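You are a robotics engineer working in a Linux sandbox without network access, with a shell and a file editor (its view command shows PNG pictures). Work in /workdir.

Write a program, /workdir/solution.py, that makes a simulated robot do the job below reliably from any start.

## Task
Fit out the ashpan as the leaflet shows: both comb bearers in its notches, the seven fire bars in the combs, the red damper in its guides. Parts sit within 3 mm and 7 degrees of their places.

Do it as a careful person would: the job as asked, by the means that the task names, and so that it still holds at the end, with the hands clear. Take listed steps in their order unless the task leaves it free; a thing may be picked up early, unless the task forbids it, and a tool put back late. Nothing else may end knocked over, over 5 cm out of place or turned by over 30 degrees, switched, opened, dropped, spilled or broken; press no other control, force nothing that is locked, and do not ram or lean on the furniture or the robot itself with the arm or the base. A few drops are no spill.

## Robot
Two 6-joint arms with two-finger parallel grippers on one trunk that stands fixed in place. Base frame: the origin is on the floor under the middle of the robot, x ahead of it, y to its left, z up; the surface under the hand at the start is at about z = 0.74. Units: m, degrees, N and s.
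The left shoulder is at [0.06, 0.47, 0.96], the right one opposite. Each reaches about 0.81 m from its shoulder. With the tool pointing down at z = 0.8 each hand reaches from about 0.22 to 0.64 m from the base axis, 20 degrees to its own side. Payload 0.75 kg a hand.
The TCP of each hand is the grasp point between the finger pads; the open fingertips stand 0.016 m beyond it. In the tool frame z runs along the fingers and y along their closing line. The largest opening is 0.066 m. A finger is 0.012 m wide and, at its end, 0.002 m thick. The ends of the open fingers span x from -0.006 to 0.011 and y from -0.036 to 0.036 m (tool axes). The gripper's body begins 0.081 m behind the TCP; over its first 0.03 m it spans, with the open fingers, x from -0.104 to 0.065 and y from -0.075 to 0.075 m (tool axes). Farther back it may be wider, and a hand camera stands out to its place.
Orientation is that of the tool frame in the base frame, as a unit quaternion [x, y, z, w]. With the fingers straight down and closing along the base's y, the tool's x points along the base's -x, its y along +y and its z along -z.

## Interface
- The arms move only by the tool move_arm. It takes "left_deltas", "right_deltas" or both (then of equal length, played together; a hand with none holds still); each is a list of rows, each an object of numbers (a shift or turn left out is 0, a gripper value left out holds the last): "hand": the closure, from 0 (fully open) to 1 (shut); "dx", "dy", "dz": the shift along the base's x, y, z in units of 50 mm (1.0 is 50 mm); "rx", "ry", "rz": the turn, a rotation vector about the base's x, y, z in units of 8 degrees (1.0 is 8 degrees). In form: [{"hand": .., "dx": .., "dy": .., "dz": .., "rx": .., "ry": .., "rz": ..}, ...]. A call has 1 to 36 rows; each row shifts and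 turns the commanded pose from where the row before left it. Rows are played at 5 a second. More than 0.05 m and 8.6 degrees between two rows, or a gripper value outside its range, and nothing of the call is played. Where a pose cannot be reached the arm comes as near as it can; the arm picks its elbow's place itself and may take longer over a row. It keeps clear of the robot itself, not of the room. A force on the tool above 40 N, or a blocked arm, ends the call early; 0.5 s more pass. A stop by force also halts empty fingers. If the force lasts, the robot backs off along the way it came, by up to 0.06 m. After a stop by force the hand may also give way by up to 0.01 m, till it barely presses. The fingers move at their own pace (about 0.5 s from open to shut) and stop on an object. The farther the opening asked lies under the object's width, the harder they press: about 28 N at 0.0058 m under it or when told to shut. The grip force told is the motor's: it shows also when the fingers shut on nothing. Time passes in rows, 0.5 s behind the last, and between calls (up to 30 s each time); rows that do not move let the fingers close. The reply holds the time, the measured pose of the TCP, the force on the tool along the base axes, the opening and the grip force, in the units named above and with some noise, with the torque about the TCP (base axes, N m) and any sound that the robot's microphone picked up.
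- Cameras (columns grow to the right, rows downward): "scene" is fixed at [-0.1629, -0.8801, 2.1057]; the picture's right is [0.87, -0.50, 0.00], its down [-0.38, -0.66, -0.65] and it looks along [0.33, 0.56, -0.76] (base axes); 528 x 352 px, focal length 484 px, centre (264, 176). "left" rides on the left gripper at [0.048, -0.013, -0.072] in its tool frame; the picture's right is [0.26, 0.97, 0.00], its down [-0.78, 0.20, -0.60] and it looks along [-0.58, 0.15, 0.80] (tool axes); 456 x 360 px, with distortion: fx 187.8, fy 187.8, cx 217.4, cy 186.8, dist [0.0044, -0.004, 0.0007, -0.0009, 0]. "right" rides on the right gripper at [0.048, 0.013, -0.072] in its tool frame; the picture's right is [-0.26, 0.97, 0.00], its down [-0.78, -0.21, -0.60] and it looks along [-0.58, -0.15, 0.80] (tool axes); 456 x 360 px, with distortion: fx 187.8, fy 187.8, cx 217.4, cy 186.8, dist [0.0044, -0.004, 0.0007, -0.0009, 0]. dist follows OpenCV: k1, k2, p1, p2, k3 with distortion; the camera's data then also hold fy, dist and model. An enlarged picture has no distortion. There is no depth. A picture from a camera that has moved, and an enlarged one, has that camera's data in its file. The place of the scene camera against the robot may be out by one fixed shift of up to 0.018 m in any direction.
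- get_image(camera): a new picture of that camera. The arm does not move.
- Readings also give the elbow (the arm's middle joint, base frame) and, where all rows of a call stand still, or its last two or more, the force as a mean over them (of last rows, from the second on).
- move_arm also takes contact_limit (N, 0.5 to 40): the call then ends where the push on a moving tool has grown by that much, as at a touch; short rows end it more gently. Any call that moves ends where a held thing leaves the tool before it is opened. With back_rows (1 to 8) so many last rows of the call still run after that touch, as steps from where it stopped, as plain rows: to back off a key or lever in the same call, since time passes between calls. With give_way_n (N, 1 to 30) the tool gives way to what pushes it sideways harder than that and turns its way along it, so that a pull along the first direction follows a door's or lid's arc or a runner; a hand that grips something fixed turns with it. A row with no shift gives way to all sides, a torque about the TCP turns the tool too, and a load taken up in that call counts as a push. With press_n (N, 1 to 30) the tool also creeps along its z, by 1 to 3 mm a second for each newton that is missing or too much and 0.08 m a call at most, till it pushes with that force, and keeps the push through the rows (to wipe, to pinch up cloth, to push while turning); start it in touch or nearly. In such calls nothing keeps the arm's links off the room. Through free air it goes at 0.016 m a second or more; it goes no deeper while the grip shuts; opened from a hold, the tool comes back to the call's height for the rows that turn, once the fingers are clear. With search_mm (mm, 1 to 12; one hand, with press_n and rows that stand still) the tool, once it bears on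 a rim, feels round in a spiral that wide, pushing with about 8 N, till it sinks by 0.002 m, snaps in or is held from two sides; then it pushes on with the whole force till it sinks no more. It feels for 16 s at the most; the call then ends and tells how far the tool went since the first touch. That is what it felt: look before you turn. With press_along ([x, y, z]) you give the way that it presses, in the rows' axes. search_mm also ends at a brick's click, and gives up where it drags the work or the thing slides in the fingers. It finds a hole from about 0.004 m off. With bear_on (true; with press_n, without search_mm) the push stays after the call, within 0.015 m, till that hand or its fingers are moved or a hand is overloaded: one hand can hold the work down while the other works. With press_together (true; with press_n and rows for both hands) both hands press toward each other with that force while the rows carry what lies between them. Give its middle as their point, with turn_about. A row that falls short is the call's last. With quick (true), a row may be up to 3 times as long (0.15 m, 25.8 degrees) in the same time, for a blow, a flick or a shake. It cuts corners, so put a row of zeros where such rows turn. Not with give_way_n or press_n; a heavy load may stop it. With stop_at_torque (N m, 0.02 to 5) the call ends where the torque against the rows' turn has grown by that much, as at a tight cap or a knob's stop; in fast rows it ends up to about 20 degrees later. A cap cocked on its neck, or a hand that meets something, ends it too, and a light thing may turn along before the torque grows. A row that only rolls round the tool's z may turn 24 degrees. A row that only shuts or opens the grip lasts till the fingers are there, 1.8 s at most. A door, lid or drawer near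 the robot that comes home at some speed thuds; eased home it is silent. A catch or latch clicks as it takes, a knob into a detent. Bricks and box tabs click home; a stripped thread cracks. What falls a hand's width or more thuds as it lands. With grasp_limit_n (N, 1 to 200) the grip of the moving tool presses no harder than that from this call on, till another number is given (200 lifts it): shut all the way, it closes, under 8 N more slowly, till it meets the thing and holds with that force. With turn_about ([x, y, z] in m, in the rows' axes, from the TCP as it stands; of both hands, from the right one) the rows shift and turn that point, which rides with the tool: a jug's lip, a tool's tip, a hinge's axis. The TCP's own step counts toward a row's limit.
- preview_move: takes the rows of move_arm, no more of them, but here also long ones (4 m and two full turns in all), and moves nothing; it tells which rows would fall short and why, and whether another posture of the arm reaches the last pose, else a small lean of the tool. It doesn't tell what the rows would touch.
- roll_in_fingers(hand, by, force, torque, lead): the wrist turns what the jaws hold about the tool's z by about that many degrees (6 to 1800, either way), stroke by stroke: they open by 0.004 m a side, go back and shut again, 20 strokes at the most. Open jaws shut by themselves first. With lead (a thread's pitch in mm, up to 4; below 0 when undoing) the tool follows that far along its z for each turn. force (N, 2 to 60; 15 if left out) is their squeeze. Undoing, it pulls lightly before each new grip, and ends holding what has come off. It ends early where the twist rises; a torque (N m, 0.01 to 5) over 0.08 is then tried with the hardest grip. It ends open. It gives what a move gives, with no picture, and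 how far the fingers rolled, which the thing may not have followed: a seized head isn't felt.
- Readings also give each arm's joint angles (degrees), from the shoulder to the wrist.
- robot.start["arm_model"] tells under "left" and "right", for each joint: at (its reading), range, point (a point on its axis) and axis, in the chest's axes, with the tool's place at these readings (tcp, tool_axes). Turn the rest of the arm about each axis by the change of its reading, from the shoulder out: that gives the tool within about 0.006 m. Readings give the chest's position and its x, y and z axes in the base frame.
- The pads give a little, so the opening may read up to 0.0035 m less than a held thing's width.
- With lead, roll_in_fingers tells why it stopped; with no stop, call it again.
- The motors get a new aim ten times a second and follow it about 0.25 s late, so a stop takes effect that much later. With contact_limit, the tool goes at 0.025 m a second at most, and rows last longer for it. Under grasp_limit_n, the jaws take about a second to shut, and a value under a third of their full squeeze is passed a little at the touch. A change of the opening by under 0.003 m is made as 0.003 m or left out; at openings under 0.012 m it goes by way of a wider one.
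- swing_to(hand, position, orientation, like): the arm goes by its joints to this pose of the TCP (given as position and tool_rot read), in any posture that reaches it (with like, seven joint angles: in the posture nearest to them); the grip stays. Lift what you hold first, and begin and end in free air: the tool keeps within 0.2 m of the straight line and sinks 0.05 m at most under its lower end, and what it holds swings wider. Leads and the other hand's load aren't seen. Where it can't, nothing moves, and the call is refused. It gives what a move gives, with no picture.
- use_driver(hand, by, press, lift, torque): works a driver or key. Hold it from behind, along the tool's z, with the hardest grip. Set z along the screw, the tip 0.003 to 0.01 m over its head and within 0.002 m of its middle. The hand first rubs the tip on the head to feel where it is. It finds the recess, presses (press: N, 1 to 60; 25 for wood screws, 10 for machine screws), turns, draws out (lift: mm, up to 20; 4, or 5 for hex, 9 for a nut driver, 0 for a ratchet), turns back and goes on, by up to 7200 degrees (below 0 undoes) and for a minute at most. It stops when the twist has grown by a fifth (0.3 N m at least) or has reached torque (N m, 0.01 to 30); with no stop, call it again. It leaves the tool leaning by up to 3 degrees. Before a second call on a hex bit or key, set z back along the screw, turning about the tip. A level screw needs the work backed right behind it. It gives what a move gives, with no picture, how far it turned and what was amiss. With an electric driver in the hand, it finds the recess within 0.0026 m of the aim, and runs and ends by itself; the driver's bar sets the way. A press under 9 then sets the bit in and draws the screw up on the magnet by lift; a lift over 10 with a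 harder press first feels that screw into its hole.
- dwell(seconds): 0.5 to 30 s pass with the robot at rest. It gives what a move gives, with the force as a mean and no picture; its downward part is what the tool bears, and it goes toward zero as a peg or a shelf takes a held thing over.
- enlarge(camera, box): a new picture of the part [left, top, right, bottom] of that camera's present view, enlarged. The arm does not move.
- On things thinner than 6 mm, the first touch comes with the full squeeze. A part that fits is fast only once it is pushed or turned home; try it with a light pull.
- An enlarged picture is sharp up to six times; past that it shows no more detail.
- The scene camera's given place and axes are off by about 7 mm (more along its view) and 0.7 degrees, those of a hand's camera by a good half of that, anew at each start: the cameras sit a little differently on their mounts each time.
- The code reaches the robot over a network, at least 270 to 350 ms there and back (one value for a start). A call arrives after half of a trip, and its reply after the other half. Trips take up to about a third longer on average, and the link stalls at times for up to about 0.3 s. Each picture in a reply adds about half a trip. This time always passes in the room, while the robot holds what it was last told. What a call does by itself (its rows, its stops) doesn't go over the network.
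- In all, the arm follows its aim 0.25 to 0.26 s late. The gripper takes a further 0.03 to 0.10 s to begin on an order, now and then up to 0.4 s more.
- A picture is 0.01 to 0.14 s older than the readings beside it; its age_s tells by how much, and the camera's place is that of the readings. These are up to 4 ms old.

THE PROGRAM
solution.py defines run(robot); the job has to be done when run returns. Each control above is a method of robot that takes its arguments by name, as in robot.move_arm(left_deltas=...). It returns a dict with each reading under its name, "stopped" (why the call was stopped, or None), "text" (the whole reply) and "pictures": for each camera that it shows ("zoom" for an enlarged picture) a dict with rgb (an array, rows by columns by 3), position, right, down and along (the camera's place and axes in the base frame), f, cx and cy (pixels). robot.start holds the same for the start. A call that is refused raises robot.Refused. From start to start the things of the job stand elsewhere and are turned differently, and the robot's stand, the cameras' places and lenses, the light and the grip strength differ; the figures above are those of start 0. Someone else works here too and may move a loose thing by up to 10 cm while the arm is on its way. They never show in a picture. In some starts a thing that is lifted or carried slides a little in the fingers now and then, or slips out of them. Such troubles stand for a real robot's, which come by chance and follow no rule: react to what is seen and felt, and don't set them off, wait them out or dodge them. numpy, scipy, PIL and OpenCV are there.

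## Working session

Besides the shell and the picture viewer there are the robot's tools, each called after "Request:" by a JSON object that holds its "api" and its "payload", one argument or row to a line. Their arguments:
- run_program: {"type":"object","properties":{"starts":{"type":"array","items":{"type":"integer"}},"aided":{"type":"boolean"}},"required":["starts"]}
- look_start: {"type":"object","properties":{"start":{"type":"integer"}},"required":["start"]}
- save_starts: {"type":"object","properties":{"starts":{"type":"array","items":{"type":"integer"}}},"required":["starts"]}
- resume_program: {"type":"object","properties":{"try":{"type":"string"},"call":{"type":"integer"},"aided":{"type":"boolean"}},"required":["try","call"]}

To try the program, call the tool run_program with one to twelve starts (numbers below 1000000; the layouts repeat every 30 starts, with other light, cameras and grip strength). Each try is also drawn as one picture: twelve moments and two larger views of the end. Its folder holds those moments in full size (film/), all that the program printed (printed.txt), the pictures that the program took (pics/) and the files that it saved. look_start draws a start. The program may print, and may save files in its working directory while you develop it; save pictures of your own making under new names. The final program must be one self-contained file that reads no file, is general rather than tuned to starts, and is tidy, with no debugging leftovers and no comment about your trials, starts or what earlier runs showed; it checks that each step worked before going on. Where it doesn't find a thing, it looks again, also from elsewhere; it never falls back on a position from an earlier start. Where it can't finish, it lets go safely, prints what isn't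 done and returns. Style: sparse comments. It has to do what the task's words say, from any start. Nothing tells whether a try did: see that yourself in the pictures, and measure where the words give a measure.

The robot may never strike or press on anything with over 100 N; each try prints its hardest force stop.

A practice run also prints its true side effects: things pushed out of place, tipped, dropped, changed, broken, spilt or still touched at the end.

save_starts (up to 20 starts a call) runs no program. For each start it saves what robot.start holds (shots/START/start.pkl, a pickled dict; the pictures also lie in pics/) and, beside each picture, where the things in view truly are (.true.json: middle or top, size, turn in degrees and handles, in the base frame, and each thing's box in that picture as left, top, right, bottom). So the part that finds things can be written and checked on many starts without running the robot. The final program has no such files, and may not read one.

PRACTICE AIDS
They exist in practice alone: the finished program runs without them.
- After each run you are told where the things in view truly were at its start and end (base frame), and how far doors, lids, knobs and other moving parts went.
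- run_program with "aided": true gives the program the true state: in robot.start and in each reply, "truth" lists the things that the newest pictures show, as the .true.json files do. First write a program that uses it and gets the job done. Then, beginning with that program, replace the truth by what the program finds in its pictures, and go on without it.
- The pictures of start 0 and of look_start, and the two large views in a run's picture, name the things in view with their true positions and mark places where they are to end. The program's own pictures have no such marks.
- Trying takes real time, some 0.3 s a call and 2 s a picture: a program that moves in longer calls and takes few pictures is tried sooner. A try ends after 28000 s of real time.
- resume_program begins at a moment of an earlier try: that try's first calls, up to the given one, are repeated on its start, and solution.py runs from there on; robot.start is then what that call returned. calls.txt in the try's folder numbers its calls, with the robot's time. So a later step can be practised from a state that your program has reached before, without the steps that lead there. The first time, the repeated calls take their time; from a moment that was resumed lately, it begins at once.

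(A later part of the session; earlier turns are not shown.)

```bash
cd /workdir && cat lib/h_scout.py old_j_job.py
```

```text
# ---------------------------------------------------------------- taking stock

HOME = np.array([10, -5, 105, 0, 75, 0]) * DEG
HALF_TURN = pose(turn=(0, 0, np.pi))
# Views of the left half of the table, mirrored for the right arm: spot (x, y), distance, yaw and lean.
SURVEY = [(0.42, 0.39, 0.3, 100, 15), (0.44, 0.2, 0.28, 100, 15), (0.44, 0.02, 0.33, 95, 20), (0.34, 0.1, 0.3, -10, 0),
          (0.54, 0.1, 0.33, -10, -25), (0.55, 0.33, 0.28, 0, -15), (0.26, 0.35, 0.3, -10, 20), (0.44, 0.26, 0.28, -85, 0),
          (0.44, 0.04, 0.31, -85, -15)]


def upright(T, z):
    return pose((T[0, 3], T[1, 3], z), (0, 0, np.arctan2(T[1, 0], T[0, 0])))


def same_place(A, B, distance):
    return np.linalg.norm((A - B)[:3, 3]) < distance and abs(A[:3, 0] @ B[:3, 0]) > 0.98


class Scout:
    """Looks round with the hand cameras, and keeps the list of things true."""

    def __init__(self, rig):
        self.rig = rig
        rig.things = [Thing(rig.belief, kind) for kind in ['pan'] + 2 * ['rack'] + 2 * ['bearer'] + 7 * ['bar'] + ['damper']]
        self.pan = rig.things[0]

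    def known(self):
        return [thing for thing in self.rig.things if thing.known]

    def look(self, arm):
        picture = self.rig.snap(arm)
        self.rig.study(picture, self.known())
        return picture

    def park(self, arm):
        if np.abs(arm.joints.q - HOME * arm.mirror).max() > 5 * DEG:
            self.rig.go(arm, HOME * arm.mirror)

    def tour(self, arm, goals):
        """Pictures from those of the joint angles that the arm can get to."""
        rig, pictures = self.rig, []
        self.park(rig.other(arm))
        if arm.held is None and arm.gap < 0.06:
            rig.set_gap(arm, WIDEST)
        for q in goals:
            path = rig.route(arm, q) if arm.allows(q) and rig.room(arm, q) > 0.02 else None
            if path is not None:
                rig.follow({arm: path})
                pictures.append(self.look(arm))
        return pictures

    def survey(self, twist=0):
        return [picture for arm in self.rig.arms[::-1] for picture in self.tour(arm, [
            viewpoint(arm, np.array([x, y * arm.sign, TABLE + 0.03]), distance, (yaw + twist) * arm.sign * DEG, lean * DEG)
            for x, y, distance, yaw, lean in SURVEY])]

    def circle(self, spot, distance):
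        """Pictures of a spot from several sides."""
        return [picture for arm in self.rig.arms for picture in self.tour(arm, [
            viewpoint(arm, spot, distance, yaw * arm.sign * DEG, lean * DEG) for yaw, lean in ((-75, -25), (-15, -20), (80, 20))])]

    def sightings(self, pictures):
        """What looks like the pan in single pictures: (merit, picture, pose)."""
        out = []
        for picture in pictures:
            finder = Finder([picture], [])
            found = finder.candidates('pan', askew=True)[:4]
            out += [(merit, picture, T) for merit, T in zip(finder.evidence('pan', found)[0], found) if merit > 250]
        return sorted(out, key=lambda sighting: -sighting[0])

    def calibrate(self, pictures):
        """Find the pan as the place on which most pictures agree, and set both arms right by it."""
        def agreeing(T):
            return list({p: (merit, p, U) for merit, p, U in sightings[::-1] if same_place(T, U, 0.045)}.values())[::-1]

        sightings = self.sightings(pictures)
        votes = max((agreeing(T) for _, _, T in sightings), key=lambda group: sum(s[0] for s in group), default=[])
        if len(votes) < 2:
            raise Setback('the ashpan is not in sight')
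        first = max(votes, key=lambda s: s[0])[2]
        close = self.circle(np.mean([T[:3, 3] for _, _, T in votes], 0) + (0, 0, 0.03), 0.28)
        sightings += self.sightings(close)
        sightings.sort(key=lambda sighting: -sighting[0])
        votes = sorted(agreeing(first), key=lambda s: -s[0])
        if any(sum(p.arm is arm for _, p, _ in votes) < 2 for arm in self.rig.arms):
            raise Setback('the ashpan was not seen well enough')
        self.pan.reset(None, upright(first, TABLE), spread((40, 40, 0.3), (0.1, 0.1, 8)))
        self.pan.known = True
        for _, picture, T in votes:
            T = T if T[:3, 0] @ first[:3, 0] > 0 else T @ HALF_TURN
            self.rig.study(picture, [self.pan], invert(picture.clues.camera) @ T)
        return pictures + close

    def missing(self, kind=None):
        return [thing for thing in self.rig.things if not thing.known and kind in (None, thing.kind)]

    def likely(self, kind):
        """Poses worth trying: a part in a rack's slot, or a rack under a part."""
        def in_slots(part):
            return [pose((0, y * MM, IN_RACK[part] * MM)) for y in RACK_SLOTS]

        if kind == 'rack':
            return [upright(t.pose() @ invert(T), TABLE) for t in self.known() if t.kind in ('bar', 'bearer')
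                    and abs(t.pose()[2, 3] - TABLE - IN_RACK[t.kind] * MM) < 5 * MM for T in in_slots(t.kind)]
        return [t.pose() @ T for t in self.known() if t.kind == 'rack' and kind != 'pan' for T in in_slots(kind)]

    def adopt(self, finder, kinds):
        """Give the best places that the finder offers to the missing things of these kinds."""
        options = [(kind, askew, finder.candidates(kind, askew, () if askew else self.likely(kind)))
                   for kind in kinds if self.missing(kind) for askew in ((False,) if kind in FIXTURES else (False, True))]
        new = []
        while True:
            offers = [(merit * (0.8 if askew else 1), merit / length, kind, askew, T) for kind, askew, found in options if self.missing(kind)
                      for merit, length, T in zip(*finder.evidence(kind, found), found) if merit > 150]
            for merit, ratio, kind, askew, T in sorted(offers, key=lambda offer: -offer[0]):
                around = [t.solid() for t in self.known() if kind not in FIXTURES or t.kind in FIXTURES]
                if clearance([(SHAPES[kind], T)], around, 0) > -2.5 * MM:
                    break
            else:
                self.rest = offers
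                return new
            thing = self.missing(kind)[0]
            thing.reset(None, T, spread((2, 2, 0.3), (0.1, 0.1, 1)) if kind in FIXTURES else spread(2, (5 if askew else 2, 1, 1)))
            thing.known, thing.merit = True, (merit, ratio, askew)
            finder.add(thing)
            new.append(thing)

    def search(self, pictures):
        for _ in range(3):
            if self.missing():
                finder = Finder(pictures, self.known())
                new = [t for kinds in (['pan'], ['bar', 'bearer', 'damper'], ['rack']) for t in self.adopt(finder, kinds)]
                for picture in pictures:
                    self.rig.study(picture, new)


# ---------------------------------------------------------------- the job

HOME = np.array([10, -5, 105, 0, 75, 0]) * DEG
ENOUGH = {'pan': 0.5, 'rack': 0.4, 'bar': 0.55, 'bearer': 0.45, 'damper': 0.45}


class Job:
    def __init__(self, robot):
        self.rig = rig = Rig(robot)
        rig.things = [Thing(rig.belief, kind) for kind in ['pan'] + 2 * ['rack'] + 2 * ['bearer'] + 7 * ['bar'] + ['damper']]
        self.pan, self.racks, self.parts = rig.things[0], rig.things[1:3], rig.things[3:]
        self.seats = leaflet_order()
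        self.planner = Planner(rig, self.pan)

    def look(self, arm):
        rig = self.rig
        picture = rig.snap(arm)
        for thing in rig.things:
            thing.support = None
            if thing.known:
                edges = rig.edges(picture, thing)
                if edges.count >= 25:
                    thing.support = rig.measure(thing, arm.camera, edges, ENOUGH[thing.kind])
        return picture

    def park(self, arm):
        if np.abs(arm.joints.q - HOME * arm.mirror).max() > 5 * DEG:
            self.rig.go(arm, HOME * arm.mirror)

    def reach(self, arm, goal, free=True, pace=0.012):
        """Go straight to the pose; returns the tool's miss in the base axes."""
        self.rig.follow({arm: straight(arm, goal)}, pace, free)
        return step_between(goal, arm.tool.pose())[:3]

    def take(self, arm, part, grip, gap):
        rig = self.rig
        rig.set_gap(arm, max(gap, 0.03))
        rig.go(arm, arm.solve(grip.tool(part.pose(), HOVER)))
        part.loosen(spread((1.5, 1.5, 0.3), (0.5, 0.3, 1)))
        self.look(arm)
        if gap < 0.03:
            rig.set_gap(arm, gap)
        for height in (0.02, 0):
            for _ in range(3):
                goal = grip.tool(part.pose(), height)
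                miss = self.reach(arm, goal, free=height > 0)
                if abs(miss @ goal[:3, 1]) < 1.2 * MM and np.linalg.norm(miss) < (4 if height else 2) * MM:
                    break
        rig.set_gap(arm, 0)
        held = invert(arm.tool.pose()) @ part.pose()
        off = step_between(invert(grip.local), held)
        part.reset(arm.tool, pose(off[:3] * (1, 0, 1)) @ invert(grip.local), spread((1, 0.4, 1), (2, 2, 0.7)))
        arm.held, arm.grip = part, grip

    def let_go(self, arm, parent):
        part, grip = arm.held, arm.grip
        part.attach(parent)
        arm.held = None
        self.rig.set_gap(arm, max(arm.gap + 6 * MM, 12.5 * MM))
        self.reach(arm, pose((part.pose() @ grip.face)[:3, 2] * HOVER) @ arm.tool.pose(), pace=0.02)

    def check_load(self, arm):
        arm.held.loosen(spread((2, 0.1, 2), (0.5, 2, 0.2)))
        self.look(arm)

    def put(self, arm, seat):
        rig, part = self.rig, arm.held
        local = self.planner.put(arm, invert(part.local), seat)[1]

        def goal(stop):
            return self.pan.pose() @ stop @ local @ invert(part.local)

        rig.go(arm, arm.solve(goal(seat.hover)))
        self.pan.loosen(spread((1, 1, 0), (0, 0, 0.5)))
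        self.check_load(arm)
        for k, stop in enumerate(seat.stops):
            for _ in range(3):
                miss = self.reach(arm, goal(stop), free=k == 0)
                if k == 0:
                    self.look(arm)
                miss = step_between(goal(stop), arm.tool.pose())[:3] @ part.pose()[:3, :3]
                if (np.abs(miss) < np.array([2, 1.1, 2.2]) * MM).all():
                    break
        self.reach(arm, goal(pose((0, 0, 1.5 * MM))), free=False)
        self.let_go(arm, self.pan)
        part.loosen(spread(2, (3, 1.5, 1.5)))
        rig.set_gap(arm, 0.04)
        self.look(arm)
        seat.part = part

    def fit(self, seat):
        rig = self.rig
        spare = [p for p in self.parts if p.kind == seat.kind and p.known and all(s.part is not p for s in self.seats)]
        part = self.planner.choose(spare, [s for s in self.seats if s.kind == seat.kind and not s.part])
        arm, grip, gap, relay = self.planner.plan(part, seat)
        self.park(rig.other(arm))
        self.take(arm, part, grip, gap)
        self.reach(arm, raised(arm.tool.pose(), HOVER), pace=0.02)
        self.check_load(arm)
        if relay:
            (meeting, grip), giver, arm = relay, arm, rig.other(arm)
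            rig.go(giver, giver.solve(meeting @ invert(part.local)))
            self.check_load(giver)
            self.take(arm, part, grip, grip.width + 0.012)
            self.let_go(giver, arm.tool)
            self.check_load(arm)
            self.park(giver)
        self.put(arm, seat)
```

```bash
cd /workdir && for f in devlog.py dev_hooks.py dev_truth.py layouts.py x_stock.py replay.py t_find.py t_find2.py t_plan.py ov.py mont.py; do echo "## $f"; cat $f; done; ls runs; ls runs/017*
```

```text
## devlog.py


import pickle, time, traceback
np.set_printoptions(precision=2, suppress=True, linewidth=200)
class Spy:
    def __init__(s, robot):
        s.r, s.start, s.Refused, s.log = robot, robot.start, robot.Refused, [('start', {}, robot.start)]
    def __getattr__(s, name):
        def call(**k):
            try: out = getattr(s.r, name)(**k)
            except s.r.Refused as e:
                s.log.append((name, k, ('refused', str(e)))); print('REFUSED', name, e); raise
            keep = dict(out)
            if out.get('pictures'):
                keep['pictures'] = {c: {**p, 'rgb': cv2.imencode('.png', p['rgb'], [cv2.IMWRITE_PNG_COMPRESSION, 1])[1].tobytes()} for c, p in out['pictures'].items()}
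            s.log.append((name, k, keep)); return out
        return call
NOTES = []
_run = run
def run(robot):
    spy = Spy(robot)
    try: _run(spy)
    except Exception: traceback.print_exc()
    finally:
        if getattr(robot, 'replay', False) is not True: pickle.dump((spy.log, NOTES), open('log.pkl', 'wb'))
## dev_hooks.py

import builtins
VERB=open('verbose.txt','w')
def say(*a):
    builtins.print(*a); builtins.print('!!',*a,file=VERB)
def print(*a,**k): builtins.print(*a,file=VERB,flush=True)
KINDS={'ashpan':'pan','comb bearer':'bearer','fire bar':'bar','damper slide':'damper'}
def centre_of(t): return apply(t.pose(),np.array([0,-.0035*(t.kind=='pan'),{'pan':.025,'bar':-.014,'bearer':-.0125,'damper':-.034}[t.kind]]))

def draw(pic,rig,scale=1.3):
    im=cv2.resize((pic.rgb*np.where(pic.free,1,.75)[:,:,None]).astype(np.uint8),None,fx=scale,fy=scale,interpolation=cv2.INTER_CUBIC)
    for t in rig.things:
        if t.known:
            e=rig.edges(pic,t); col=(0,255,0) if (t.support or 0)>=ENOUGH[t.kind] else (255,0,255)
            for u in pic.project(apply(invert(pic.arm.camera.pose())@t.pose(),e.points))*scale: im[int(u[1]),int(u[0])]=col
    return im
STATE={'n':0,'job':None}
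def name_of(t): return t.kind[:3]+str(STATE['job'].rig.things.index(t))
def hook(cls,name,after):
    f=getattr(cls,name)
    def g(self,*a,**k):
        out=f(self,*a,**k); after(self,out,*a,**k); return out
    setattr(cls,name,g)
def after_look(job,pic,arm,*a,**k):
    STATE['job']=job; n=len(job.rig.robot.log)-1
    NOTES.append(('look',n,cv2.imencode('.jpg',draw(pic,job.rig)[:,:,::-1],[1,92])[1].tobytes(),[(t.kind,t.pose(),t.known,t.support) for t in job.rig.things]))
    s=' '.join('%s:%.2f'%(name_of(t),t.support) for t in job.rig.things if t.support is not None)
    print('  #%d look'%n,arm.side[0],s)
    for tr in job.rig.robot.log[-1][2].get('truth',[]):
        k=KINDS.get(tr['name'])
        if k:
            c=[(np.linalg.norm(centre_of(t)-tr['centre']),name_of(t)) for t in job.rig.things if t.kind==k and t.known]
            key=(k,tuple(np.round(tr['centre'],2)))
            if c and min(c)[0]>.012 and key not in STATE: STATE[key]=1; print('      TRUTH DIFF',min(c),tr)
    if arm.held: print('      held off',step_between(invert(arm.grip.local),arm.held.local)/spread(1,1),'doubt',arm.held.doubt(arm.tool)/spread(1,1))
hook(Job,'look',after_look)
def after_reach(job,miss,arm,goal,*a,**k):
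    r=job.rig.robot.log[-1][2]; print('  #%d reach'%(len(job.rig.robot.log)-1),arm.side[0],'z %.1f'%((goal[2,3]-TABLE)/MM),'miss',miss/MM,'F',np.array(r[arm.side+'_contact_force']),'gap %.1f'%(arm.gap/MM))
hook(Job,'reach',after_reach)
def after_gap(rig,out,arm,gap):
    r=rig.robot.log[-1][2]; print('  #%d gap'%(len(rig.robot.log)-1),arm.side[0],'%.1f -> %.1f'%(gap/MM,arm.gap/MM),r[arm.side+'_grasp_force'],'t',r['time'])
hook(Rig,'set_gap',after_gap)
def gname(g):
    T=invert(g.face)@g.local@pose(TIP); z=T[:3,2]; s=np.sign(-T[0,0])
    return 'r%.0f o%.0f l%.0f'%(g.roll/DEG,-T[0,3]*s/MM,np.degrees(np.arcsin(-z[0]*s)))
hook(Planner,'plan',lambda p,o,part,seat: print('PLAN',seat.name,name_of(part),o[0].side,gname(o[1]),o[2],o[3] and gname(o[3][1])))
def after_put(job,out,arm,seat):
    p=seat.part
    if p: print('  SEATED',seat.name,min((step_between(l,invert(job.pan.pose())@p.pose())/spread(1,1) for l in seat.locals),key=lambda v:abs(v[5])),'doubt',p.doubt(job.pan)/spread(1,1))
hook(Job,'put',after_put)
def which_layout(start):
    c=[t['centre'] for t in start['truth'] if t['name']=='ashpan'][0]
    return int(np.argmin([np.linalg.norm(np.array([l[1:4] for l in L if l[0]=='pan'][0])-c) for L in LAYOUTS]))
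## dev_truth.py

def true_poses(layout):
    out=[]
    for k,x,y,z,yaw,tilt in LAYOUTS[layout]:
        h={'pan':-25,'bar':14,'bearer':12.5,'damper':34}[k]
        T=pose((x,y,z),(0,0,yaw*DEG))
        if tilt>60: T=T@pose(turn=(82*DEG*{18:1,25:1}[layout],0,0))
        out.append((k,T@pose((0,.0035*(k=='pan'),h*MM))))
    d=[l for l in LAYOUTS[layout] if l[0]=='damper'][0]
    out+=[('rack',pose((d[1],d[2]+.066+dy,TABLE))) for dy in (0,.404)]
    return out
def seed(job,layout):
    todo=list(job.rig.things)
    for k,T in true_poses(layout):
        t=[t for t in todo if t.kind==k][0]; todo.remove(t)
        t.reset(None,T,spread((1.5,1.5,.3),(.2,.2,1)) if k in('pan','rack') else spread((1.5,1.5,.5),(3,2,1))); t.known=True
    job.rig.backdrop=[]
    for t in job.rig.things:
        P=apply(t.pose(),t.shape.cloud); job.rig.backdrop.append((P[:,1].max(),P[:,1].min(),P[:,0].max()))
## layouts.py
LAYOUTS=[[('pan', 0.384, 0.011, 0.765, -97.0, 0), ('bearer', 0.395, -0.207, 0.775, 0.0, 0), ('bearer', 0.395, -0.24, 0.775, 0.0, 0), ('bar', 0.395, 0.263, 0.764, 0.0, 0), ('bar', 0.395, 0.23, 0.764, 0.0, 0), ('bar', 0.395, 0.197, 0.764, 0.0, 0), ('bar', 0.31, 0.365, 0.754, 143.0, 2), ('bar', 0.395, 0.131, 0.764, 0.0, 0), ('bar', 0.395, -0.141, 0.764, 0.0, 0), ('bar', 0.395, -0.174, 0.764, 0.0, 0), ('damper', 0.395, -0.273, 0.782, 0.0, 0)], [('pan', 0.36, 0.028, 0.765, -83.0, 0), ('bearer', 0.345, -0.157, 0.775, 0.0, 0), ('bearer', 0.345, -0.19, 0.775, 0.0, 0), ('bar', 0.213, 0.371, 0.754, -74.0, 2), ('bar', 0.345, 0.28, 0.764, 0.0, 0), ('bar', 0.345, 0.247, 0.764, 0.0, 0), ('bar', 0.345, 0.214, 0.764, 0.0, 0), ('bar', 0.345, 0.181, 0.764, 0.0, 0), ('bar', 0.345, -0.091, 0.764, 0.0, 0), ('bar', 0.345, -0.124, 0.764, 0.0, 0), ('damper', 0.345, -0.223, 0.782, 0.0, 0)], [('pan', 0.486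, 0.003, 0.765, -84.0, 0), ('bearer', 0.495, -0.207, 0.775, 0.0, 0), ('bearer', 0.495, -0.24, 0.775, 0.0, 0), ('bar', 0.431, 0.372, 0.754, -44.0, 2), ('bar', 0.495, 0.23, 0.764, 0.0, 0), ('bar', 0.495, 0.197, 0.764, 0.0, 0), ('bar', 0.495, 0.164, 0.764, 0.0, 0), ('bar', 0.495, 0.131, 0.764, 0.0, 0), ('bar', 0.495, -0.141, 0.764, 0.0, 0), ('bar', 0.495, -0.174, 0.764, 0.0, 0), ('damper', 0.495, -0.273, 0.782, 0.0, 0)], [('pan', 0.474, 0.045, 0.765, -172.0, 0), ('bearer', 0.445, -0.157, 0.775, 0.0, 0), ('bearer', 0.445, -0.19, 0.775, 0.0, 0), ('bar', 0.501, 0.434, 0.754, -43.0, 2), ('bar', 0.445, 0.28, 0.764, 0.0, 0), ('bar', 0.445, 0.247, 0.764, 0.0, 0), ('bar', 0.445, 0.214, 0.764, 0.0, 0), ('bar', 0.445, 0.181, 0.764, 0.0, 0), ('bar', 0.445, -0.091, 0.764, 0.0, 0), ('bar', 0.445, -0.124, 0.764, 0.0, 0), ('damper', 0.445, -0.223, 0.782, 0.0, 0)], [('pan', 0.451, -0.061, 0.765, 5.0, 0), ('bearer', 0.445, -0.257, 0.775, 0.0, 0), ('bearer', 0.445, -0.29, 0.775, 0.0, 0), ('bar', 0.445, 0.213, 0.764, 0.0, 0), ('bar', 0.445, 0.18, 0.764, 0.0, 0), ('bar', 0.445, 0.147, 0.764, 0.0, 0), ('bar', 0.369, 0.304, 0.754, 33.0, 2), ('bar', 0.445, 0.081, 0.764, 0.0, 0), ('bar', 0.445, -0.191, 0.764, 0.0, 0), ('bar', 0.445, -0.224, 0.764, 0.0, 0), ('damper', 0.445, -0.323, 0.782, 0.0, 0)], [('pan', 0.345, 0.003, 0.765, -7.0, 0), ('bearer', 0.345, -0.207, 0.775, 0.0, 0), ('bearer', 0.345, -0.24, 0.775, 0.0, 0), ('bar', 0.351, 0.318, 0.754, 42.0, 2), ('bar', 0.345, 0.23, 0.764, 0.0, 0), ('bar', 0.345, 0.197, 0.764, 0.0, 0), ('bar', 0.345, 0.164, 0.764, 0.0, 0), ('bar', 0.345, 0.131, 0.764, 0.0, 0), ('bar', 0.345, -0.141, 0.764, 0.0, 0), ('bar', 0.345, -0.174, 0.764, 0.0, 0), ('damper', 0.345, -0.273, 0.782, 0.0, 0)], [('pan', 0.433, 0.047, 0.765, -101.0, 0), ('bearer', 0.395, -0.157, 0.775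, 0.0, 0), ('bearer', 0.395, -0.19, 0.775, 0.0, 0), ('bar', 0.448, 0.435, 0.754, 123.0, 2), ('bar', 0.395, 0.28, 0.764, 0.0, 0), ('bar', 0.395, 0.247, 0.764, 0.0, 0), ('bar', 0.395, 0.214, 0.764, 0.0, 0), ('bar', 0.395, 0.181, 0.764, 0.0, 0), ('bar', 0.395, -0.091, 0.764, 0.0, 0), ('bar', 0.395, -0.124, 0.764, 0.0, 0), ('damper', 0.395, -0.223, 0.782, 0.0, 0)], [('pan', 0.38, -0.011, 0.765, -171.0, 0), ('bearer', 0.395, -0.207, 0.775, 0.0, 0), ('bearer', 0.395, -0.24, 0.775, 0.0, 0), ('bar', 0.391, 0.298, 0.754, 179.0, 2), ('bar', 0.368, 0.368, 0.754, 30.0, 2), ('bar', 0.395, 0.197, 0.764, 0.0, 0), ('bar', 0.395, 0.164, 0.764, 0.0, 0), ('bar', 0.395, 0.131, 0.764, 0.0, 0), ('bar', 0.395, -0.141, 0.764, 0.0, 0), ('bar', 0.395, -0.174, 0.764, 0.0, 0), ('damper', 0.395, -0.273, 0.782, 0.0, 0)], [('pan', 0.556, 0.036, 0.765, 68.0, 0), ('bearer', 0.516, -0.25, 0.752, -5.0, 0), ('bearer', 0.445, -0.19, 0.775, 0.0, 0), ('bar', 0.445, 0.313, 0.764, 0.0, 0), ('bar', 0.639, 0.36, 0.754, 20.0, 2), ('bar', 0.445, 0.247, 0.764, 0.0, 0), ('bar', 0.445, 0.214, 0.764, 0.0, 0), ('bar', 0.445, 0.181, 0.764, 0.0, 0), ('bar', 0.326, 0.031, 0.754, -87.0, 2), ('bar', 0.445, -0.124, 0.764, 0.0, 0), ('damper', 0.445, -0.223, 0.782, 0.0, 0)], [('pan', 0.43, 0.041, 0.765, -102.0, 0), ('bearer', 0.422, -0.255, 0.752, -8.0, 0), ('bearer', 0.395, -0.19, 0.775, 0.0, 0), ('bar', 0.439, 0.411, 0.754, -21.0, 2), ('bar', 0.395, 0.28, 0.764, 0.0, 0), ('bar', 0.395, 0.247, 0.764, 0.0, 0), ('bar', 0.395, 0.214, 0.764, 0.0, 0), ('bar', 0.395, 0.181, 0.764, 0.0, 0), ('bar', 0.395, -0.091, 0.764, 0.0, 0), ('bar', 0.395, -0.124, 0.764, 0.0, 0), ('damper', 0.395, -0.223, 0.782, 0.0, 0)], [('pan', 0.309, 0.053, 0.765, 5.0, 0), ('bearer', 0.345, -0.157, 0.775, 0.0, 0), ('bearer', 0.345, -0.19, 0.775, 0.0, 0), ('bar',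 0.345, 0.313, 0.764, 0.0, 0), ('bar', 0.345, 0.28, 0.764, 0.0, 0), ('bar', 0.345, 0.247, 0.764, 0.0, 0), ('bar', 0.345, 0.214, 0.764, 0.0, 0), ('bar', 0.345, 0.181, 0.764, 0.0, 0), ('bar', 0.345, -0.091, 0.764, 0.0, 0), ('bar', 0.345, -0.124, 0.764, 0.0, 0), ('damper', 0.345, -0.223, 0.782, 0.0, 0)], [('pan', 0.501, 0.043, 0.765, -79.0, 0), ('bearer', 0.525, -0.252, 0.752, 175.0, 0), ('bearer', 0.445, -0.19, 0.775, 0.0, 0), ('bar', 0.445, 0.313, 0.764, 0.0, 0), ('bar', 0.445, 0.28, 0.764, 0.0, 0), ('bar', 0.385, 0.406, 0.754, 5.0, 2), ('bar', 0.445, 0.214, 0.764, 0.0, 0), ('bar', 0.445, 0.181, 0.764, 0.0, 0), ('bar', 0.445, -0.091, 0.764, 0.0, 0), ('bar', 0.445, -0.124, 0.764, 0.0, 0), ('damper', 0.445, -0.223, 0.782, 0.0, 0)], [('pan', 0.358, -0.007, 0.765, -80.0, 0), ('bearer', 0.395, -0.207, 0.775, 0.0, 0), ('bearer', 0.395, -0.24, 0.775, 0.0, 0), ('bar', 0.445, 0.338, 0.754, 113.0, 2), ('bar', 0.395, 0.23, 0.764, 0.0, 0), ('bar', 0.395, 0.197, 0.764, 0.0, 0), ('bar', 0.395, 0.164, 0.764, 0.0, 0), ('bar', 0.395, 0.131, 0.764, 0.0, 0), ('bar', 0.395, -0.141, 0.764, 0.0, 0), ('bar', 0.395, -0.174, 0.764, 0.0, 0), ('damper', 0.395, -0.273, 0.782, 0.0, 0)], [('pan', 0.489, -0.005, 0.765, 21.0, 0), ('bearer', 0.395, -0.207, 0.775, 0.0, 0), ('bearer', 0.395, -0.24, 0.775, 0.0, 0), ('bar', 0.461, 0.365, 0.754, -35.0, 2), ('bar', 0.395, 0.23, 0.764, 0.0, 0), ('bar', 0.395, 0.197, 0.764, 0.0, 0), ('bar', 0.395, 0.164, 0.764, 0.0, 0), ('bar', 0.395, 0.131, 0.764, 0.0, 0), ('bar', 0.395, -0.141, 0.764, 0.0, 0), ('bar', 0.395, -0.174, 0.764, 0.0, 0), ('damper', 0.395, -0.273, 0.782, 0.0, 0)], [('pan', 0.458, 0.009, 0.765, 102.0, 0), ('bearer', 0.395, -0.207, 0.775, 0.0, 0), ('bearer', 0.403, -0.309, 0.752, 177.0, 0), ('bar', 0.395, 0.263, 0.764, 0.0, 0), ('bar', 0.536, 0.365, 0.754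, -32.0, 2), ('bar', 0.395, 0.197, 0.764, 0.0, 0), ('bar', 0.395, 0.164, 0.764, 0.0, 0), ('bar', 0.395, 0.131, 0.764, 0.0, 0), ('bar', 0.395, -0.141, 0.764, 0.0, 0), ('bar', 0.395, -0.174, 0.764, 0.0, 0), ('damper', 0.395, -0.273, 0.782, 0.0, 0)], [('pan', 0.449, 0.082, 0.765, -116.0, 0), ('bearer', 0.345, -0.107, 0.775, 0.0, 0), ('bearer', 0.345, -0.14, 0.775, 0.0, 0), ('bar', 0.345, 0.363, 0.764, 0.0, 0), ('bar', 0.455, 0.437, 0.754, 20.0, 2), ('bar', 0.345, 0.297, 0.764, 0.0, 0), ('bar', 0.345, 0.264, 0.764, 0.0, 0), ('bar', 0.345, 0.231, 0.764, 0.0, 0), ('bar', 0.385, -0.208, 0.754, 2.0, 2), ('bar', 0.345, -0.074, 0.764, 0.0, 0), ('damper', 0.345, -0.173, 0.782, 0.0, 0)], [('pan', 0.385, -0.002, 0.765, -6.0, 0), ('bearer', 0.395, -0.207, 0.775, 0.0, 0), ('bearer', 0.395, -0.24, 0.775, 0.0, 0), ('bar', 0.395, 0.263, 0.764, 0.0, 0), ('bar', 0.395, 0.23, 0.764, 0.0, 0), ('bar', 0.395, 0.197, 0.764, 0.0, 0), ('bar', 0.395, 0.164, 0.764, 0.0, 0), ('bar', 0.476, 0.381, 0.754, 48.0, 2), ('bar', 0.395, -0.141, 0.764, 0.0, 0), ('bar', 0.434, -0.307, 0.754, 175.0, 2), ('damper', 0.395, -0.273, 0.782, 0.0, 0)], [('pan', 0.477, 0.013, 0.765, -83.0, 0), ('bearer', 0.471, -0.109, 0.752, -2.0, 0), ('bearer', 0.445, -0.24, 0.775, 0.0, 0), ('bar', 0.621, 0.288, 0.754, -136.0, 2), ('bar', 0.445, 0.23, 0.764, 0.0, 0), ('bar', 0.445, 0.197, 0.764, 0.0, 0), ('bar', 0.445, 0.164, 0.764, 0.0, 0), ('bar', 0.445, 0.131, 0.764, 0.0, 0), ('bar', 0.445, -0.141, 0.764, 0.0, 0), ('bar', 0.445, -0.174, 0.764, 0.0, 0), ('damper', 0.445, -0.273, 0.782, 0.0, 0)], [('pan', 0.576, -0.008, 0.765, 5.0, 0), ('bearer', 0.445, -0.207, 0.775, 0.0, 0), ('bearer', 0.445, -0.24, 0.775, 0.0, 0), ('bar', 0.377, 0.294, 0.744, 179.0, 83), ('bar', 0.445, 0.23, 0.764, 0.0, 0), ('bar', 0.445, 0.197, 0.764, 0.0, 0), ('bar',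 0.445, 0.164, 0.764, 0.0, 0), ('bar', 0.445, 0.131, 0.764, 0.0, 0), ('bar', 0.445, -0.141, 0.764, 0.0, 0), ('bar', 0.445, -0.174, 0.764, 0.0, 0), ('damper', 0.445, -0.273, 0.782, 0.0, 0)], [('pan', 0.431, 0.102, 0.765, -100.0, 0), ('bearer', 0.395, -0.107, 0.775, 0.0, 0), ('bearer', 0.395, -0.14, 0.775, 0.0, 0), ('bar', 0.395, 0.363, 0.764, 0.0, 0), ('bar', 0.395, 0.33, 0.764, 0.0, 0), ('bar', 0.461, 0.453, 0.754, 156.0, 2), ('bar', 0.395, 0.264, 0.764, 0.0, 0), ('bar', 0.395, 0.231, 0.764, 0.0, 0), ('bar', 0.395, -0.041, 0.764, 0.0, 0), ('bar', 0.395, -0.074, 0.764, 0.0, 0), ('damper', 0.395, -0.173, 0.782, 0.0, 0)], [('pan', 0.418, 0.038, 0.765, -73.0, 0), ('bearer', 0.445, -0.157, 0.775, 0.0, 0), ('bearer', 0.445, -0.19, 0.775, 0.0, 0), ('bar', 0.315, 0.35, 0.754, 79.0, 2), ('bar', 0.592, 0.361, 0.754, -2.0, 2), ('bar', 0.445, 0.247, 0.764, 0.0, 0), ('bar', 0.445, 0.214, 0.764, 0.0, 0), ('bar', 0.445, 0.181, 0.764, 0.0, 0), ('bar', 0.445, -0.091, 0.764, 0.0, 0), ('bar', 0.445, -0.124, 0.764, 0.0, 0), ('damper', 0.445, -0.223, 0.782, 0.0, 0)], [('pan', 0.454, 0.047, 0.765, -102.0, 0), ('bearer', 0.445, -0.157, 0.775, 0.0, 0), ('bearer', 0.457, -0.257, 0.752, -174.0, 0), ('bar', 0.357, 0.356, 0.754, -178.0, 2), ('bar', 0.445, 0.28, 0.764, 0.0, 0), ('bar', 0.445, 0.247, 0.764, 0.0, 0), ('bar', 0.445, 0.214, 0.764, 0.0, 0), ('bar', 0.445, 0.181, 0.764, 0.0, 0), ('bar', 0.445, -0.091, 0.764, 0.0, 0), ('bar', 0.445, -0.124, 0.764, 0.0, 0), ('damper', 0.445, -0.223, 0.782, 0.0, 0)], [('pan', 0.396, 0.068, 0.765, -91.0, 0), ('bearer', 0.345, -0.157, 0.775, 0.0, 0), ('bearer', 0.345, -0.19, 0.775, 0.0, 0), ('bar', 0.366, 0.392, 0.754, 175.0, 2), ('bar', 0.345, 0.28, 0.764, 0.0, 0), ('bar', 0.345, 0.247, 0.764, 0.0, 0), ('bar', 0.345, 0.214, 0.764, 0.0, 0), ('bar', 0.345, 0.181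, 0.764, 0.0, 0), ('bar', 0.345, -0.091, 0.764, 0.0, 0), ('bar', 0.345, -0.124, 0.764, 0.0, 0), ('damper', 0.345, -0.223, 0.782, 0.0, 0)], [('pan', 0.387, -0.008, 0.765, -77.0, 0), ('bearer', 0.395, -0.207, 0.775, 0.0, 0), ('bearer', 0.395, -0.24, 0.775, 0.0, 0), ('bar', 0.411, 0.387, 0.754, -59.0, 2), ('bar', 0.395, 0.23, 0.764, 0.0, 0), ('bar', 0.395, 0.197, 0.764, 0.0, 0), ('bar', 0.395, 0.164, 0.764, 0.0, 0), ('bar', 0.395, 0.131, 0.764, 0.0, 0), ('bar', 0.395, -0.141, 0.764, 0.0, 0), ('bar', 0.395, -0.174, 0.764, 0.0, 0), ('damper', 0.395, -0.273, 0.782, 0.0, 0)], [('pan', 0.394, 0.095, 0.765, 173.0, 0), ('bearer', 0.345, -0.107, 0.775, 0.0, 0), ('bearer', 0.36, -0.202, 0.752, -177.0, 0), ('bar', 0.418, 0.468, 0.754, -152.0, 2), ('bar', 0.345, 0.33, 0.764, 0.0, 0), ('bar', 0.345, 0.297, 0.764, 0.0, 0), ('bar', 0.345, 0.264, 0.764, 0.0, 0), ('bar', 0.345, 0.231, 0.764, 0.0, 0), ('bar', 0.345, -0.041, 0.764, 0.0, 0), ('bar', 0.345, -0.074, 0.764, 0.0, 0), ('damper', 0.345, -0.173, 0.782, 0.0, 0)], [('pan', 0.412, -0.001, 0.765, 96.0, 0), ('bearer', 0.395, -0.207, 0.775, 0.0, 0), ('bearer', 0.395, -0.24, 0.775, 0.0, 0), ('bar', 0.436, 0.368, 0.754, 173.0, 2), ('bar', 0.395, 0.23, 0.764, 0.0, 0), ('bar', 0.395, 0.197, 0.764, 0.0, 0), ('bar', 0.395, 0.164, 0.764, 0.0, 0), ('bar', 0.395, 0.131, 0.764, 0.0, 0), ('bar', 0.373, -0.113, 0.744, 1.0, 83), ('bar', 0.395, -0.174, 0.764, 0.0, 0), ('damper', 0.395, -0.273, 0.782, 0.0, 0)], [('pan', 0.414, -0.015, 0.765, -95.0, 0), ('bearer', 0.476, -0.309, 0.752, -1.0, 0), ('bearer', 0.395, -0.24, 0.775, 0.0, 0), ('bar', 0.362, 0.369, 0.754, 25.0, 2), ('bar', 0.409, 0.299, 0.754, 2.0, 2), ('bar', 0.395, 0.197, 0.764, 0.0, 0), ('bar', 0.395, 0.164, 0.764, 0.0, 0), ('bar', 0.395, 0.131, 0.764, 0.0, 0), ('bar', 0.395, -0.141, 0.764, 0.0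, 0), ('bar', 0.395, -0.174, 0.764, 0.0, 0), ('damper', 0.395, -0.273, 0.782, 0.0, 0)], [('pan', 0.494, -0.053, 0.765, 83.0, 0), ('bearer', 0.395, -0.257, 0.775, 0.0, 0), ('bearer', 0.395, -0.29, 0.775, 0.0, 0), ('bar', 0.366, 0.252, 0.754, -19.0, 2), ('bar', 0.395, 0.18, 0.764, 0.0, 0), ('bar', 0.395, 0.147, 0.764, 0.0, 0), ('bar', 0.395, 0.114, 0.764, 0.0, 0), ('bar', 0.395, 0.081, 0.764, 0.0, 0), ('bar', 0.395, -0.191, 0.764, 0.0, 0), ('bar', 0.354, -0.05, 0.754, -84.0, 2), ('damper', 0.395, -0.323, 0.782, 0.0, 0)], [('pan', 0.434, -0.023, 0.765, -90.0, 0), ('bearer', 0.456, -0.364, 0.752, 179.0, 0), ('bearer', 0.445, -0.29, 0.775, 0.0, 0), ('bar', 0.445, 0.213, 0.764, 0.0, 0), ('bar', 0.445, 0.18, 0.764, 0.0, 0), ('bar', 0.445, 0.147, 0.764, 0.0, 0), ('bar', 0.491, 0.29, 0.754, -4.0, 2), ('bar', 0.445, 0.081, 0.764, 0.0, 0), ('bar', 0.527, -0.141, 0.754, 10.0, 2), ('bar', 0.445, -0.224, 0.764, 0.0, 0), ('damper', 0.445, -0.323, 0.782, 0.0, 0)], [('pan', 0.438, 0.056, 0.765, -83.0, 0), ('bearer', 0.445, -0.157, 0.775, 0.0, 0), ('bearer', 0.445, -0.19, 0.775, 0.0, 0), ('bar', 0.432, 0.427, 0.754, 93.0, 2), ('bar', 0.445, 0.28, 0.764, 0.0, 0), ('bar', 0.445, 0.247, 0.764, 0.0, 0), ('bar', 0.445, 0.214, 0.764, 0.0, 0), ('bar', 0.445, 0.181, 0.764, 0.0, 0), ('bar', 0.445, -0.091, 0.764, 0.0, 0), ('bar', 0.445, -0.124, 0.764, 0.0, 0), ('damper', 0.445, -0.223, 0.782, 0.0, 0)]]
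## x_stock.py

def run(robot):
    rig=Rig(robot); sc=Scout(rig)
    P=sc.calibrate(sc.survey())
    print(len(P), sc.pan.pose()[:3,3], [('%.2f'%p.support[sc.pan][0]) for p in P if sc.pan in p.support])
## replay.py
from sol import *
from layouts import LAYOUTS
exec(open('/workdir/dev_truth.py').read())
import pickle,time,sys,glob
from mont import montage
np.set_printoptions(precision=2,suppress=True,linewidth=200)
def decode(r):
    r=dict(r); r['pictures']={c:{**p,'rgb':cv2.imdecode(np.frombuffer(p['rgb'],np.uint8),1)} for c,p in r['pictures'].items()}; return r
class Replay:
    def __init__(s,run):
        s.log,s.notes=pickle.load(open(glob.glob(f'/workdir/runs/{run}/log.pkl')[0],'rb')); s.start=s.log[0][2]; s.i=0
    def get_image(s,**k): return decode(s.log[s.i][2])
    enlarge=get_image
    def steps(s,rig,upto=10**9):
        for s.i,(name,k,r) in enumerate(s.log[:upto]):
            if name in('move_arm','swing_to') and isinstance(r,dict):
                q=[a.joints.q for a in rig.arms]; rig.read(r)
                for a,q0 in zip(rig.arms,q): a.joints.loosen(np.full(6,0.04*DEG*np.sqrt(np.abs(a.joints.q-q0).max())))
            if name in('get_image','enlarge'): yield s.i,rig.arms[k['camera']=='right']
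def overlay(pic,items,scale=1.3,cam=None):
    im=cv2.resize((255*(pic.rgb/255.)**.7*np.where(pic.free,1,.75)[:,:,None]).astype(np.uint8),None,fx=scale,fy=scale,interpolation=cv2.INTER_CUBIC)
    view=invert(pic.arm.pose_at(pic.q)@pic.arm.camera.local if cam is None else cam)
    for kind,T,col in items:
        e=Edges(pic,view@T,[(SHAPES[kind],np.eye(4))],[(SHAPES[k],view@U) for k,U,_ in items if U is not T])
        for u in pic.project(apply(view@T,e.points))*scale: im[int(u[1]),int(u[0])]=col
    return im

class Seq:
    """replays calls in order"""
    class Refused(Exception): pass
    def __init__(s,run):
        s.log,s.notes=pickle.load(open(glob.glob(f'/workdir/runs/{run}/log.pkl')[0],'rb')); s.start=s.log[0][2]; s.i=0
    def __getattr__(s,name):
        def call(**k):
            s.i+=1; n,_,r=s.log[s.i]; assert n==name,(s.i,n,name)
            return decode(r) if r.get('pictures') else r
        return call
def err(t,truth,gauge):
    best=None
    for k,T in truth:
        if k==t.kind:
            for F in (np.eye(4),HALF_TURN) if k!='pan' else (np.eye(4),):
                d=step_between(np.eye(4),invert(gauge@T@F)@t.pose())/spread(1,1)
                c=np.linalg.norm(d[:3])+abs(d[5])
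                if best is None or c<best[0]: best=c,d
    return best[1]
## t_find.py
from replay import *
for run in sys.argv[1:]:
    R=Seq(run); rig=Rig(R); sc=Scout(rig); t0=time.time()
    P=sc.calibrate(sc.survey()); t1=time.time()
    sc.search(P); t2=time.time()
    truth=true_poses(int(run.split('start')[1])%30); Tp=[T for k,T in truth if k=='pan'][0]
    E=sc.pan.pose(); flip=E[:3,0]@Tp[:3,0]<0
    gauge=(E@HALF_TURN if flip else E)@invert(Tp)
    f=Finder(P,[t for t in sc.known() if t is not sc.pan])
    print(run,'%.1f %.1f'%(t1-t0,t2-t1),'flip',flip,f.evidence('pan',np.array([E,E@HALF_TURN]))[0].round(),'missing',[t.kind for t in sc.missing()])
    for t in sc.known()[1:]:
        S=np.array([p.support[t] for p in P if t in p.support])
        print('  ',t.kind,'%.0f %.2f %d'%t.merit,err(t,truth,gauge).round(1),'n',len(S),'sup %.2f'%np.average(S[:,0],weights=S[:,1]))
    f=Finder(P,sc.known())
    for kind in ('bar','bearer','damper','rack'):
        for askew in (False,True)[:1+(kind!='rack')]:
            C=f.candidates(kind,askew); m,l=f.evidence(kind,C); print('   false',kind,askew,[('%.0f %.2f'%(a,a/b),T[:3,3].round(2).tolist()) for a,b,T in zip(m[:2],l,C)])
## t_find2.py
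from replay import *
ims=[]
for run in sys.argv[1:]:
    R=Seq(run); rig=Rig(R); sc=Scout(rig)
    P=sc.calibrate(sc.survey()); sc.search(P)
    truth=true_poses(int(run.split('start')[1])%30); Tp=[T for k,T in truth if k=='pan'][0]
    E=sc.pan.pose(); flip=E[:3,0]@Tp[:3,0]<0
    gauge=(E@HALF_TURN if flip else E)@invert(Tp)
    bad=[t for t in sc.known()[1:] if np.abs(err(t,truth,gauge)[:4]).max()>20]
    for b in bad:
        for p in sorted(P,key=lambda p:-np.prod(p.support.get(b,(0,0))))[:2]:
            ims.append(overlay(p,[(t.kind,t.pose(),(255,0,255) if t is b else (0,255,0)) for t in (b,sc.pan)],1.3))
montage(ims[:9],3,'v/a.png')
## t_plan.py
from sol import *
from layouts import LAYOUTS
exec(open('dev_truth.py').read())
import pickle,time,sys
np.set_printoptions(precision=2,suppress=True,linewidth=200)
def gname(g):
    T=invert(g.face)@g.local@pose(TIP); z=T[:3,2]; s=np.sign(-T[0,0])
    return 'r%.0f o%.0f l%.0f'%(g.roll/DEG,-T[0,3]*s/MM,np.degrees(np.arcsin(-z[0]*s)))
for L in (eval(sys.argv[1])):
    class R: start=pickle.load(open(f'shots/{L}/start.pkl','rb'))
    job=Job(R); seed(job,L); t0=time.time(); out=[]
    for a in job.rig.arms: a.joints.q=HOME*a.mirror
    for seat in job.seats:
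        spare=[p for p in job.parts if p.kind==seat.kind and all(s.part is not p for s in job.seats)]
        part=job.planner.choose(spare,[s for s in job.seats if s.kind==seat.kind and not s.part])
        try:
            arm,grip,gap,relay=job.planner.plan(part,seat)
            out.append('%s %s g%.0f'%(arm.side[0],gname(grip),(gap-grip.width)/MM)+(' => '+gname(relay[1]) if relay else ''))
        except Setback as e: out.append('FAIL '+str(part.pose()[:2,3]))
        seat.part=part; part.reset(job.pan,seat.locals[0],np.zeros(6))
    print(L,'%.0fs'%(time.time()-t0),' | '.join(out).replace('r0 ','').replace(' g12',''),flush=True)
## ov.py
import sys,pickle,cv2,glob,numpy as np
from mont import montage
log,N=pickle.load(open(glob.glob(f'runs/{sys.argv[1]}/log.pkl')[0],'rb'))
L=[n for n in N if n[0]=='look']; want=eval(sys.argv[2])
L=[n for n in L if n[1] in want][:12]
montage([cv2.imdecode(np.frombuffer(n[2],np.uint8),1)[:,:,::-1] for n in L],3 if len(L)<=9 else 4,'v/a.png',[n[1] for n in L])
## mont.py
import sys,pickle,cv2,numpy as np
def montage(ims,cols,path,labels=None):
    h=max(i.shape[0] for i in ims); w=max(i.shape[1] for i in ims)
    rows=(len(ims)+cols-1)//cols
    M=np.zeros((rows*h,cols*w,3),np.uint8)
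    for k,i in enumerate(ims):
        i=np.ascontiguousarray(i[:,:,::-1]).copy()
        if labels is not None: cv2.putText(i,str(labels[k]),(5,18),0,0.55,(0,255,255),2)
        M[k//cols*h:k//cols*h+i.shape[0],k%cols*w:k%cols*w+i.shape[1]]=i
    cv2.imwrite(path,M)
if __name__=='__main__':
    log=pickle.load(open(sys.argv[1],'rb'))
    P=[l for l in log if l['kind']=='pic']
    idx=eval(sys.argv[2]); cols=int(sys.argv[3]); s=float(sys.argv[4]) if len(sys.argv)>4 else 1
    idx=[i for i in idx if i<len(P)]
    montage([cv2.resize(P[i]['pic']['rgb'],None,fx=s,fy=s,interpolation=cv2.INTER_CUBIC) for i in idx],cols,'v/a.png',idx)
002_start1
004_start4
005_start4
006_start4
007_start4
008_start4
009_start4
010_start0
010_start18
011_start0
012_start0
013_start0
014_start0
014_start1
015_start0
015_start12
016_start10
016_start2
016_start3
016_start4
016_start5
016_start6
016_start7
016_start9
017_start30
017_start31
017_start38
017_start40
runs/017_start30:
calls.txt
film
film.png
log.pkl
pics
printed.txt
solution.py

runs/017_start31:
calls.txt
film
film.png
log.pkl
pics
printed.txt
solution.py

runs/017_start38:
calls.txt
film
film.png
log.pkl
pics
printed.txt
solution.py

runs/017_start40:
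calls.txt
film
film.png
log.pkl
pics
printed.txt
solution.py
```

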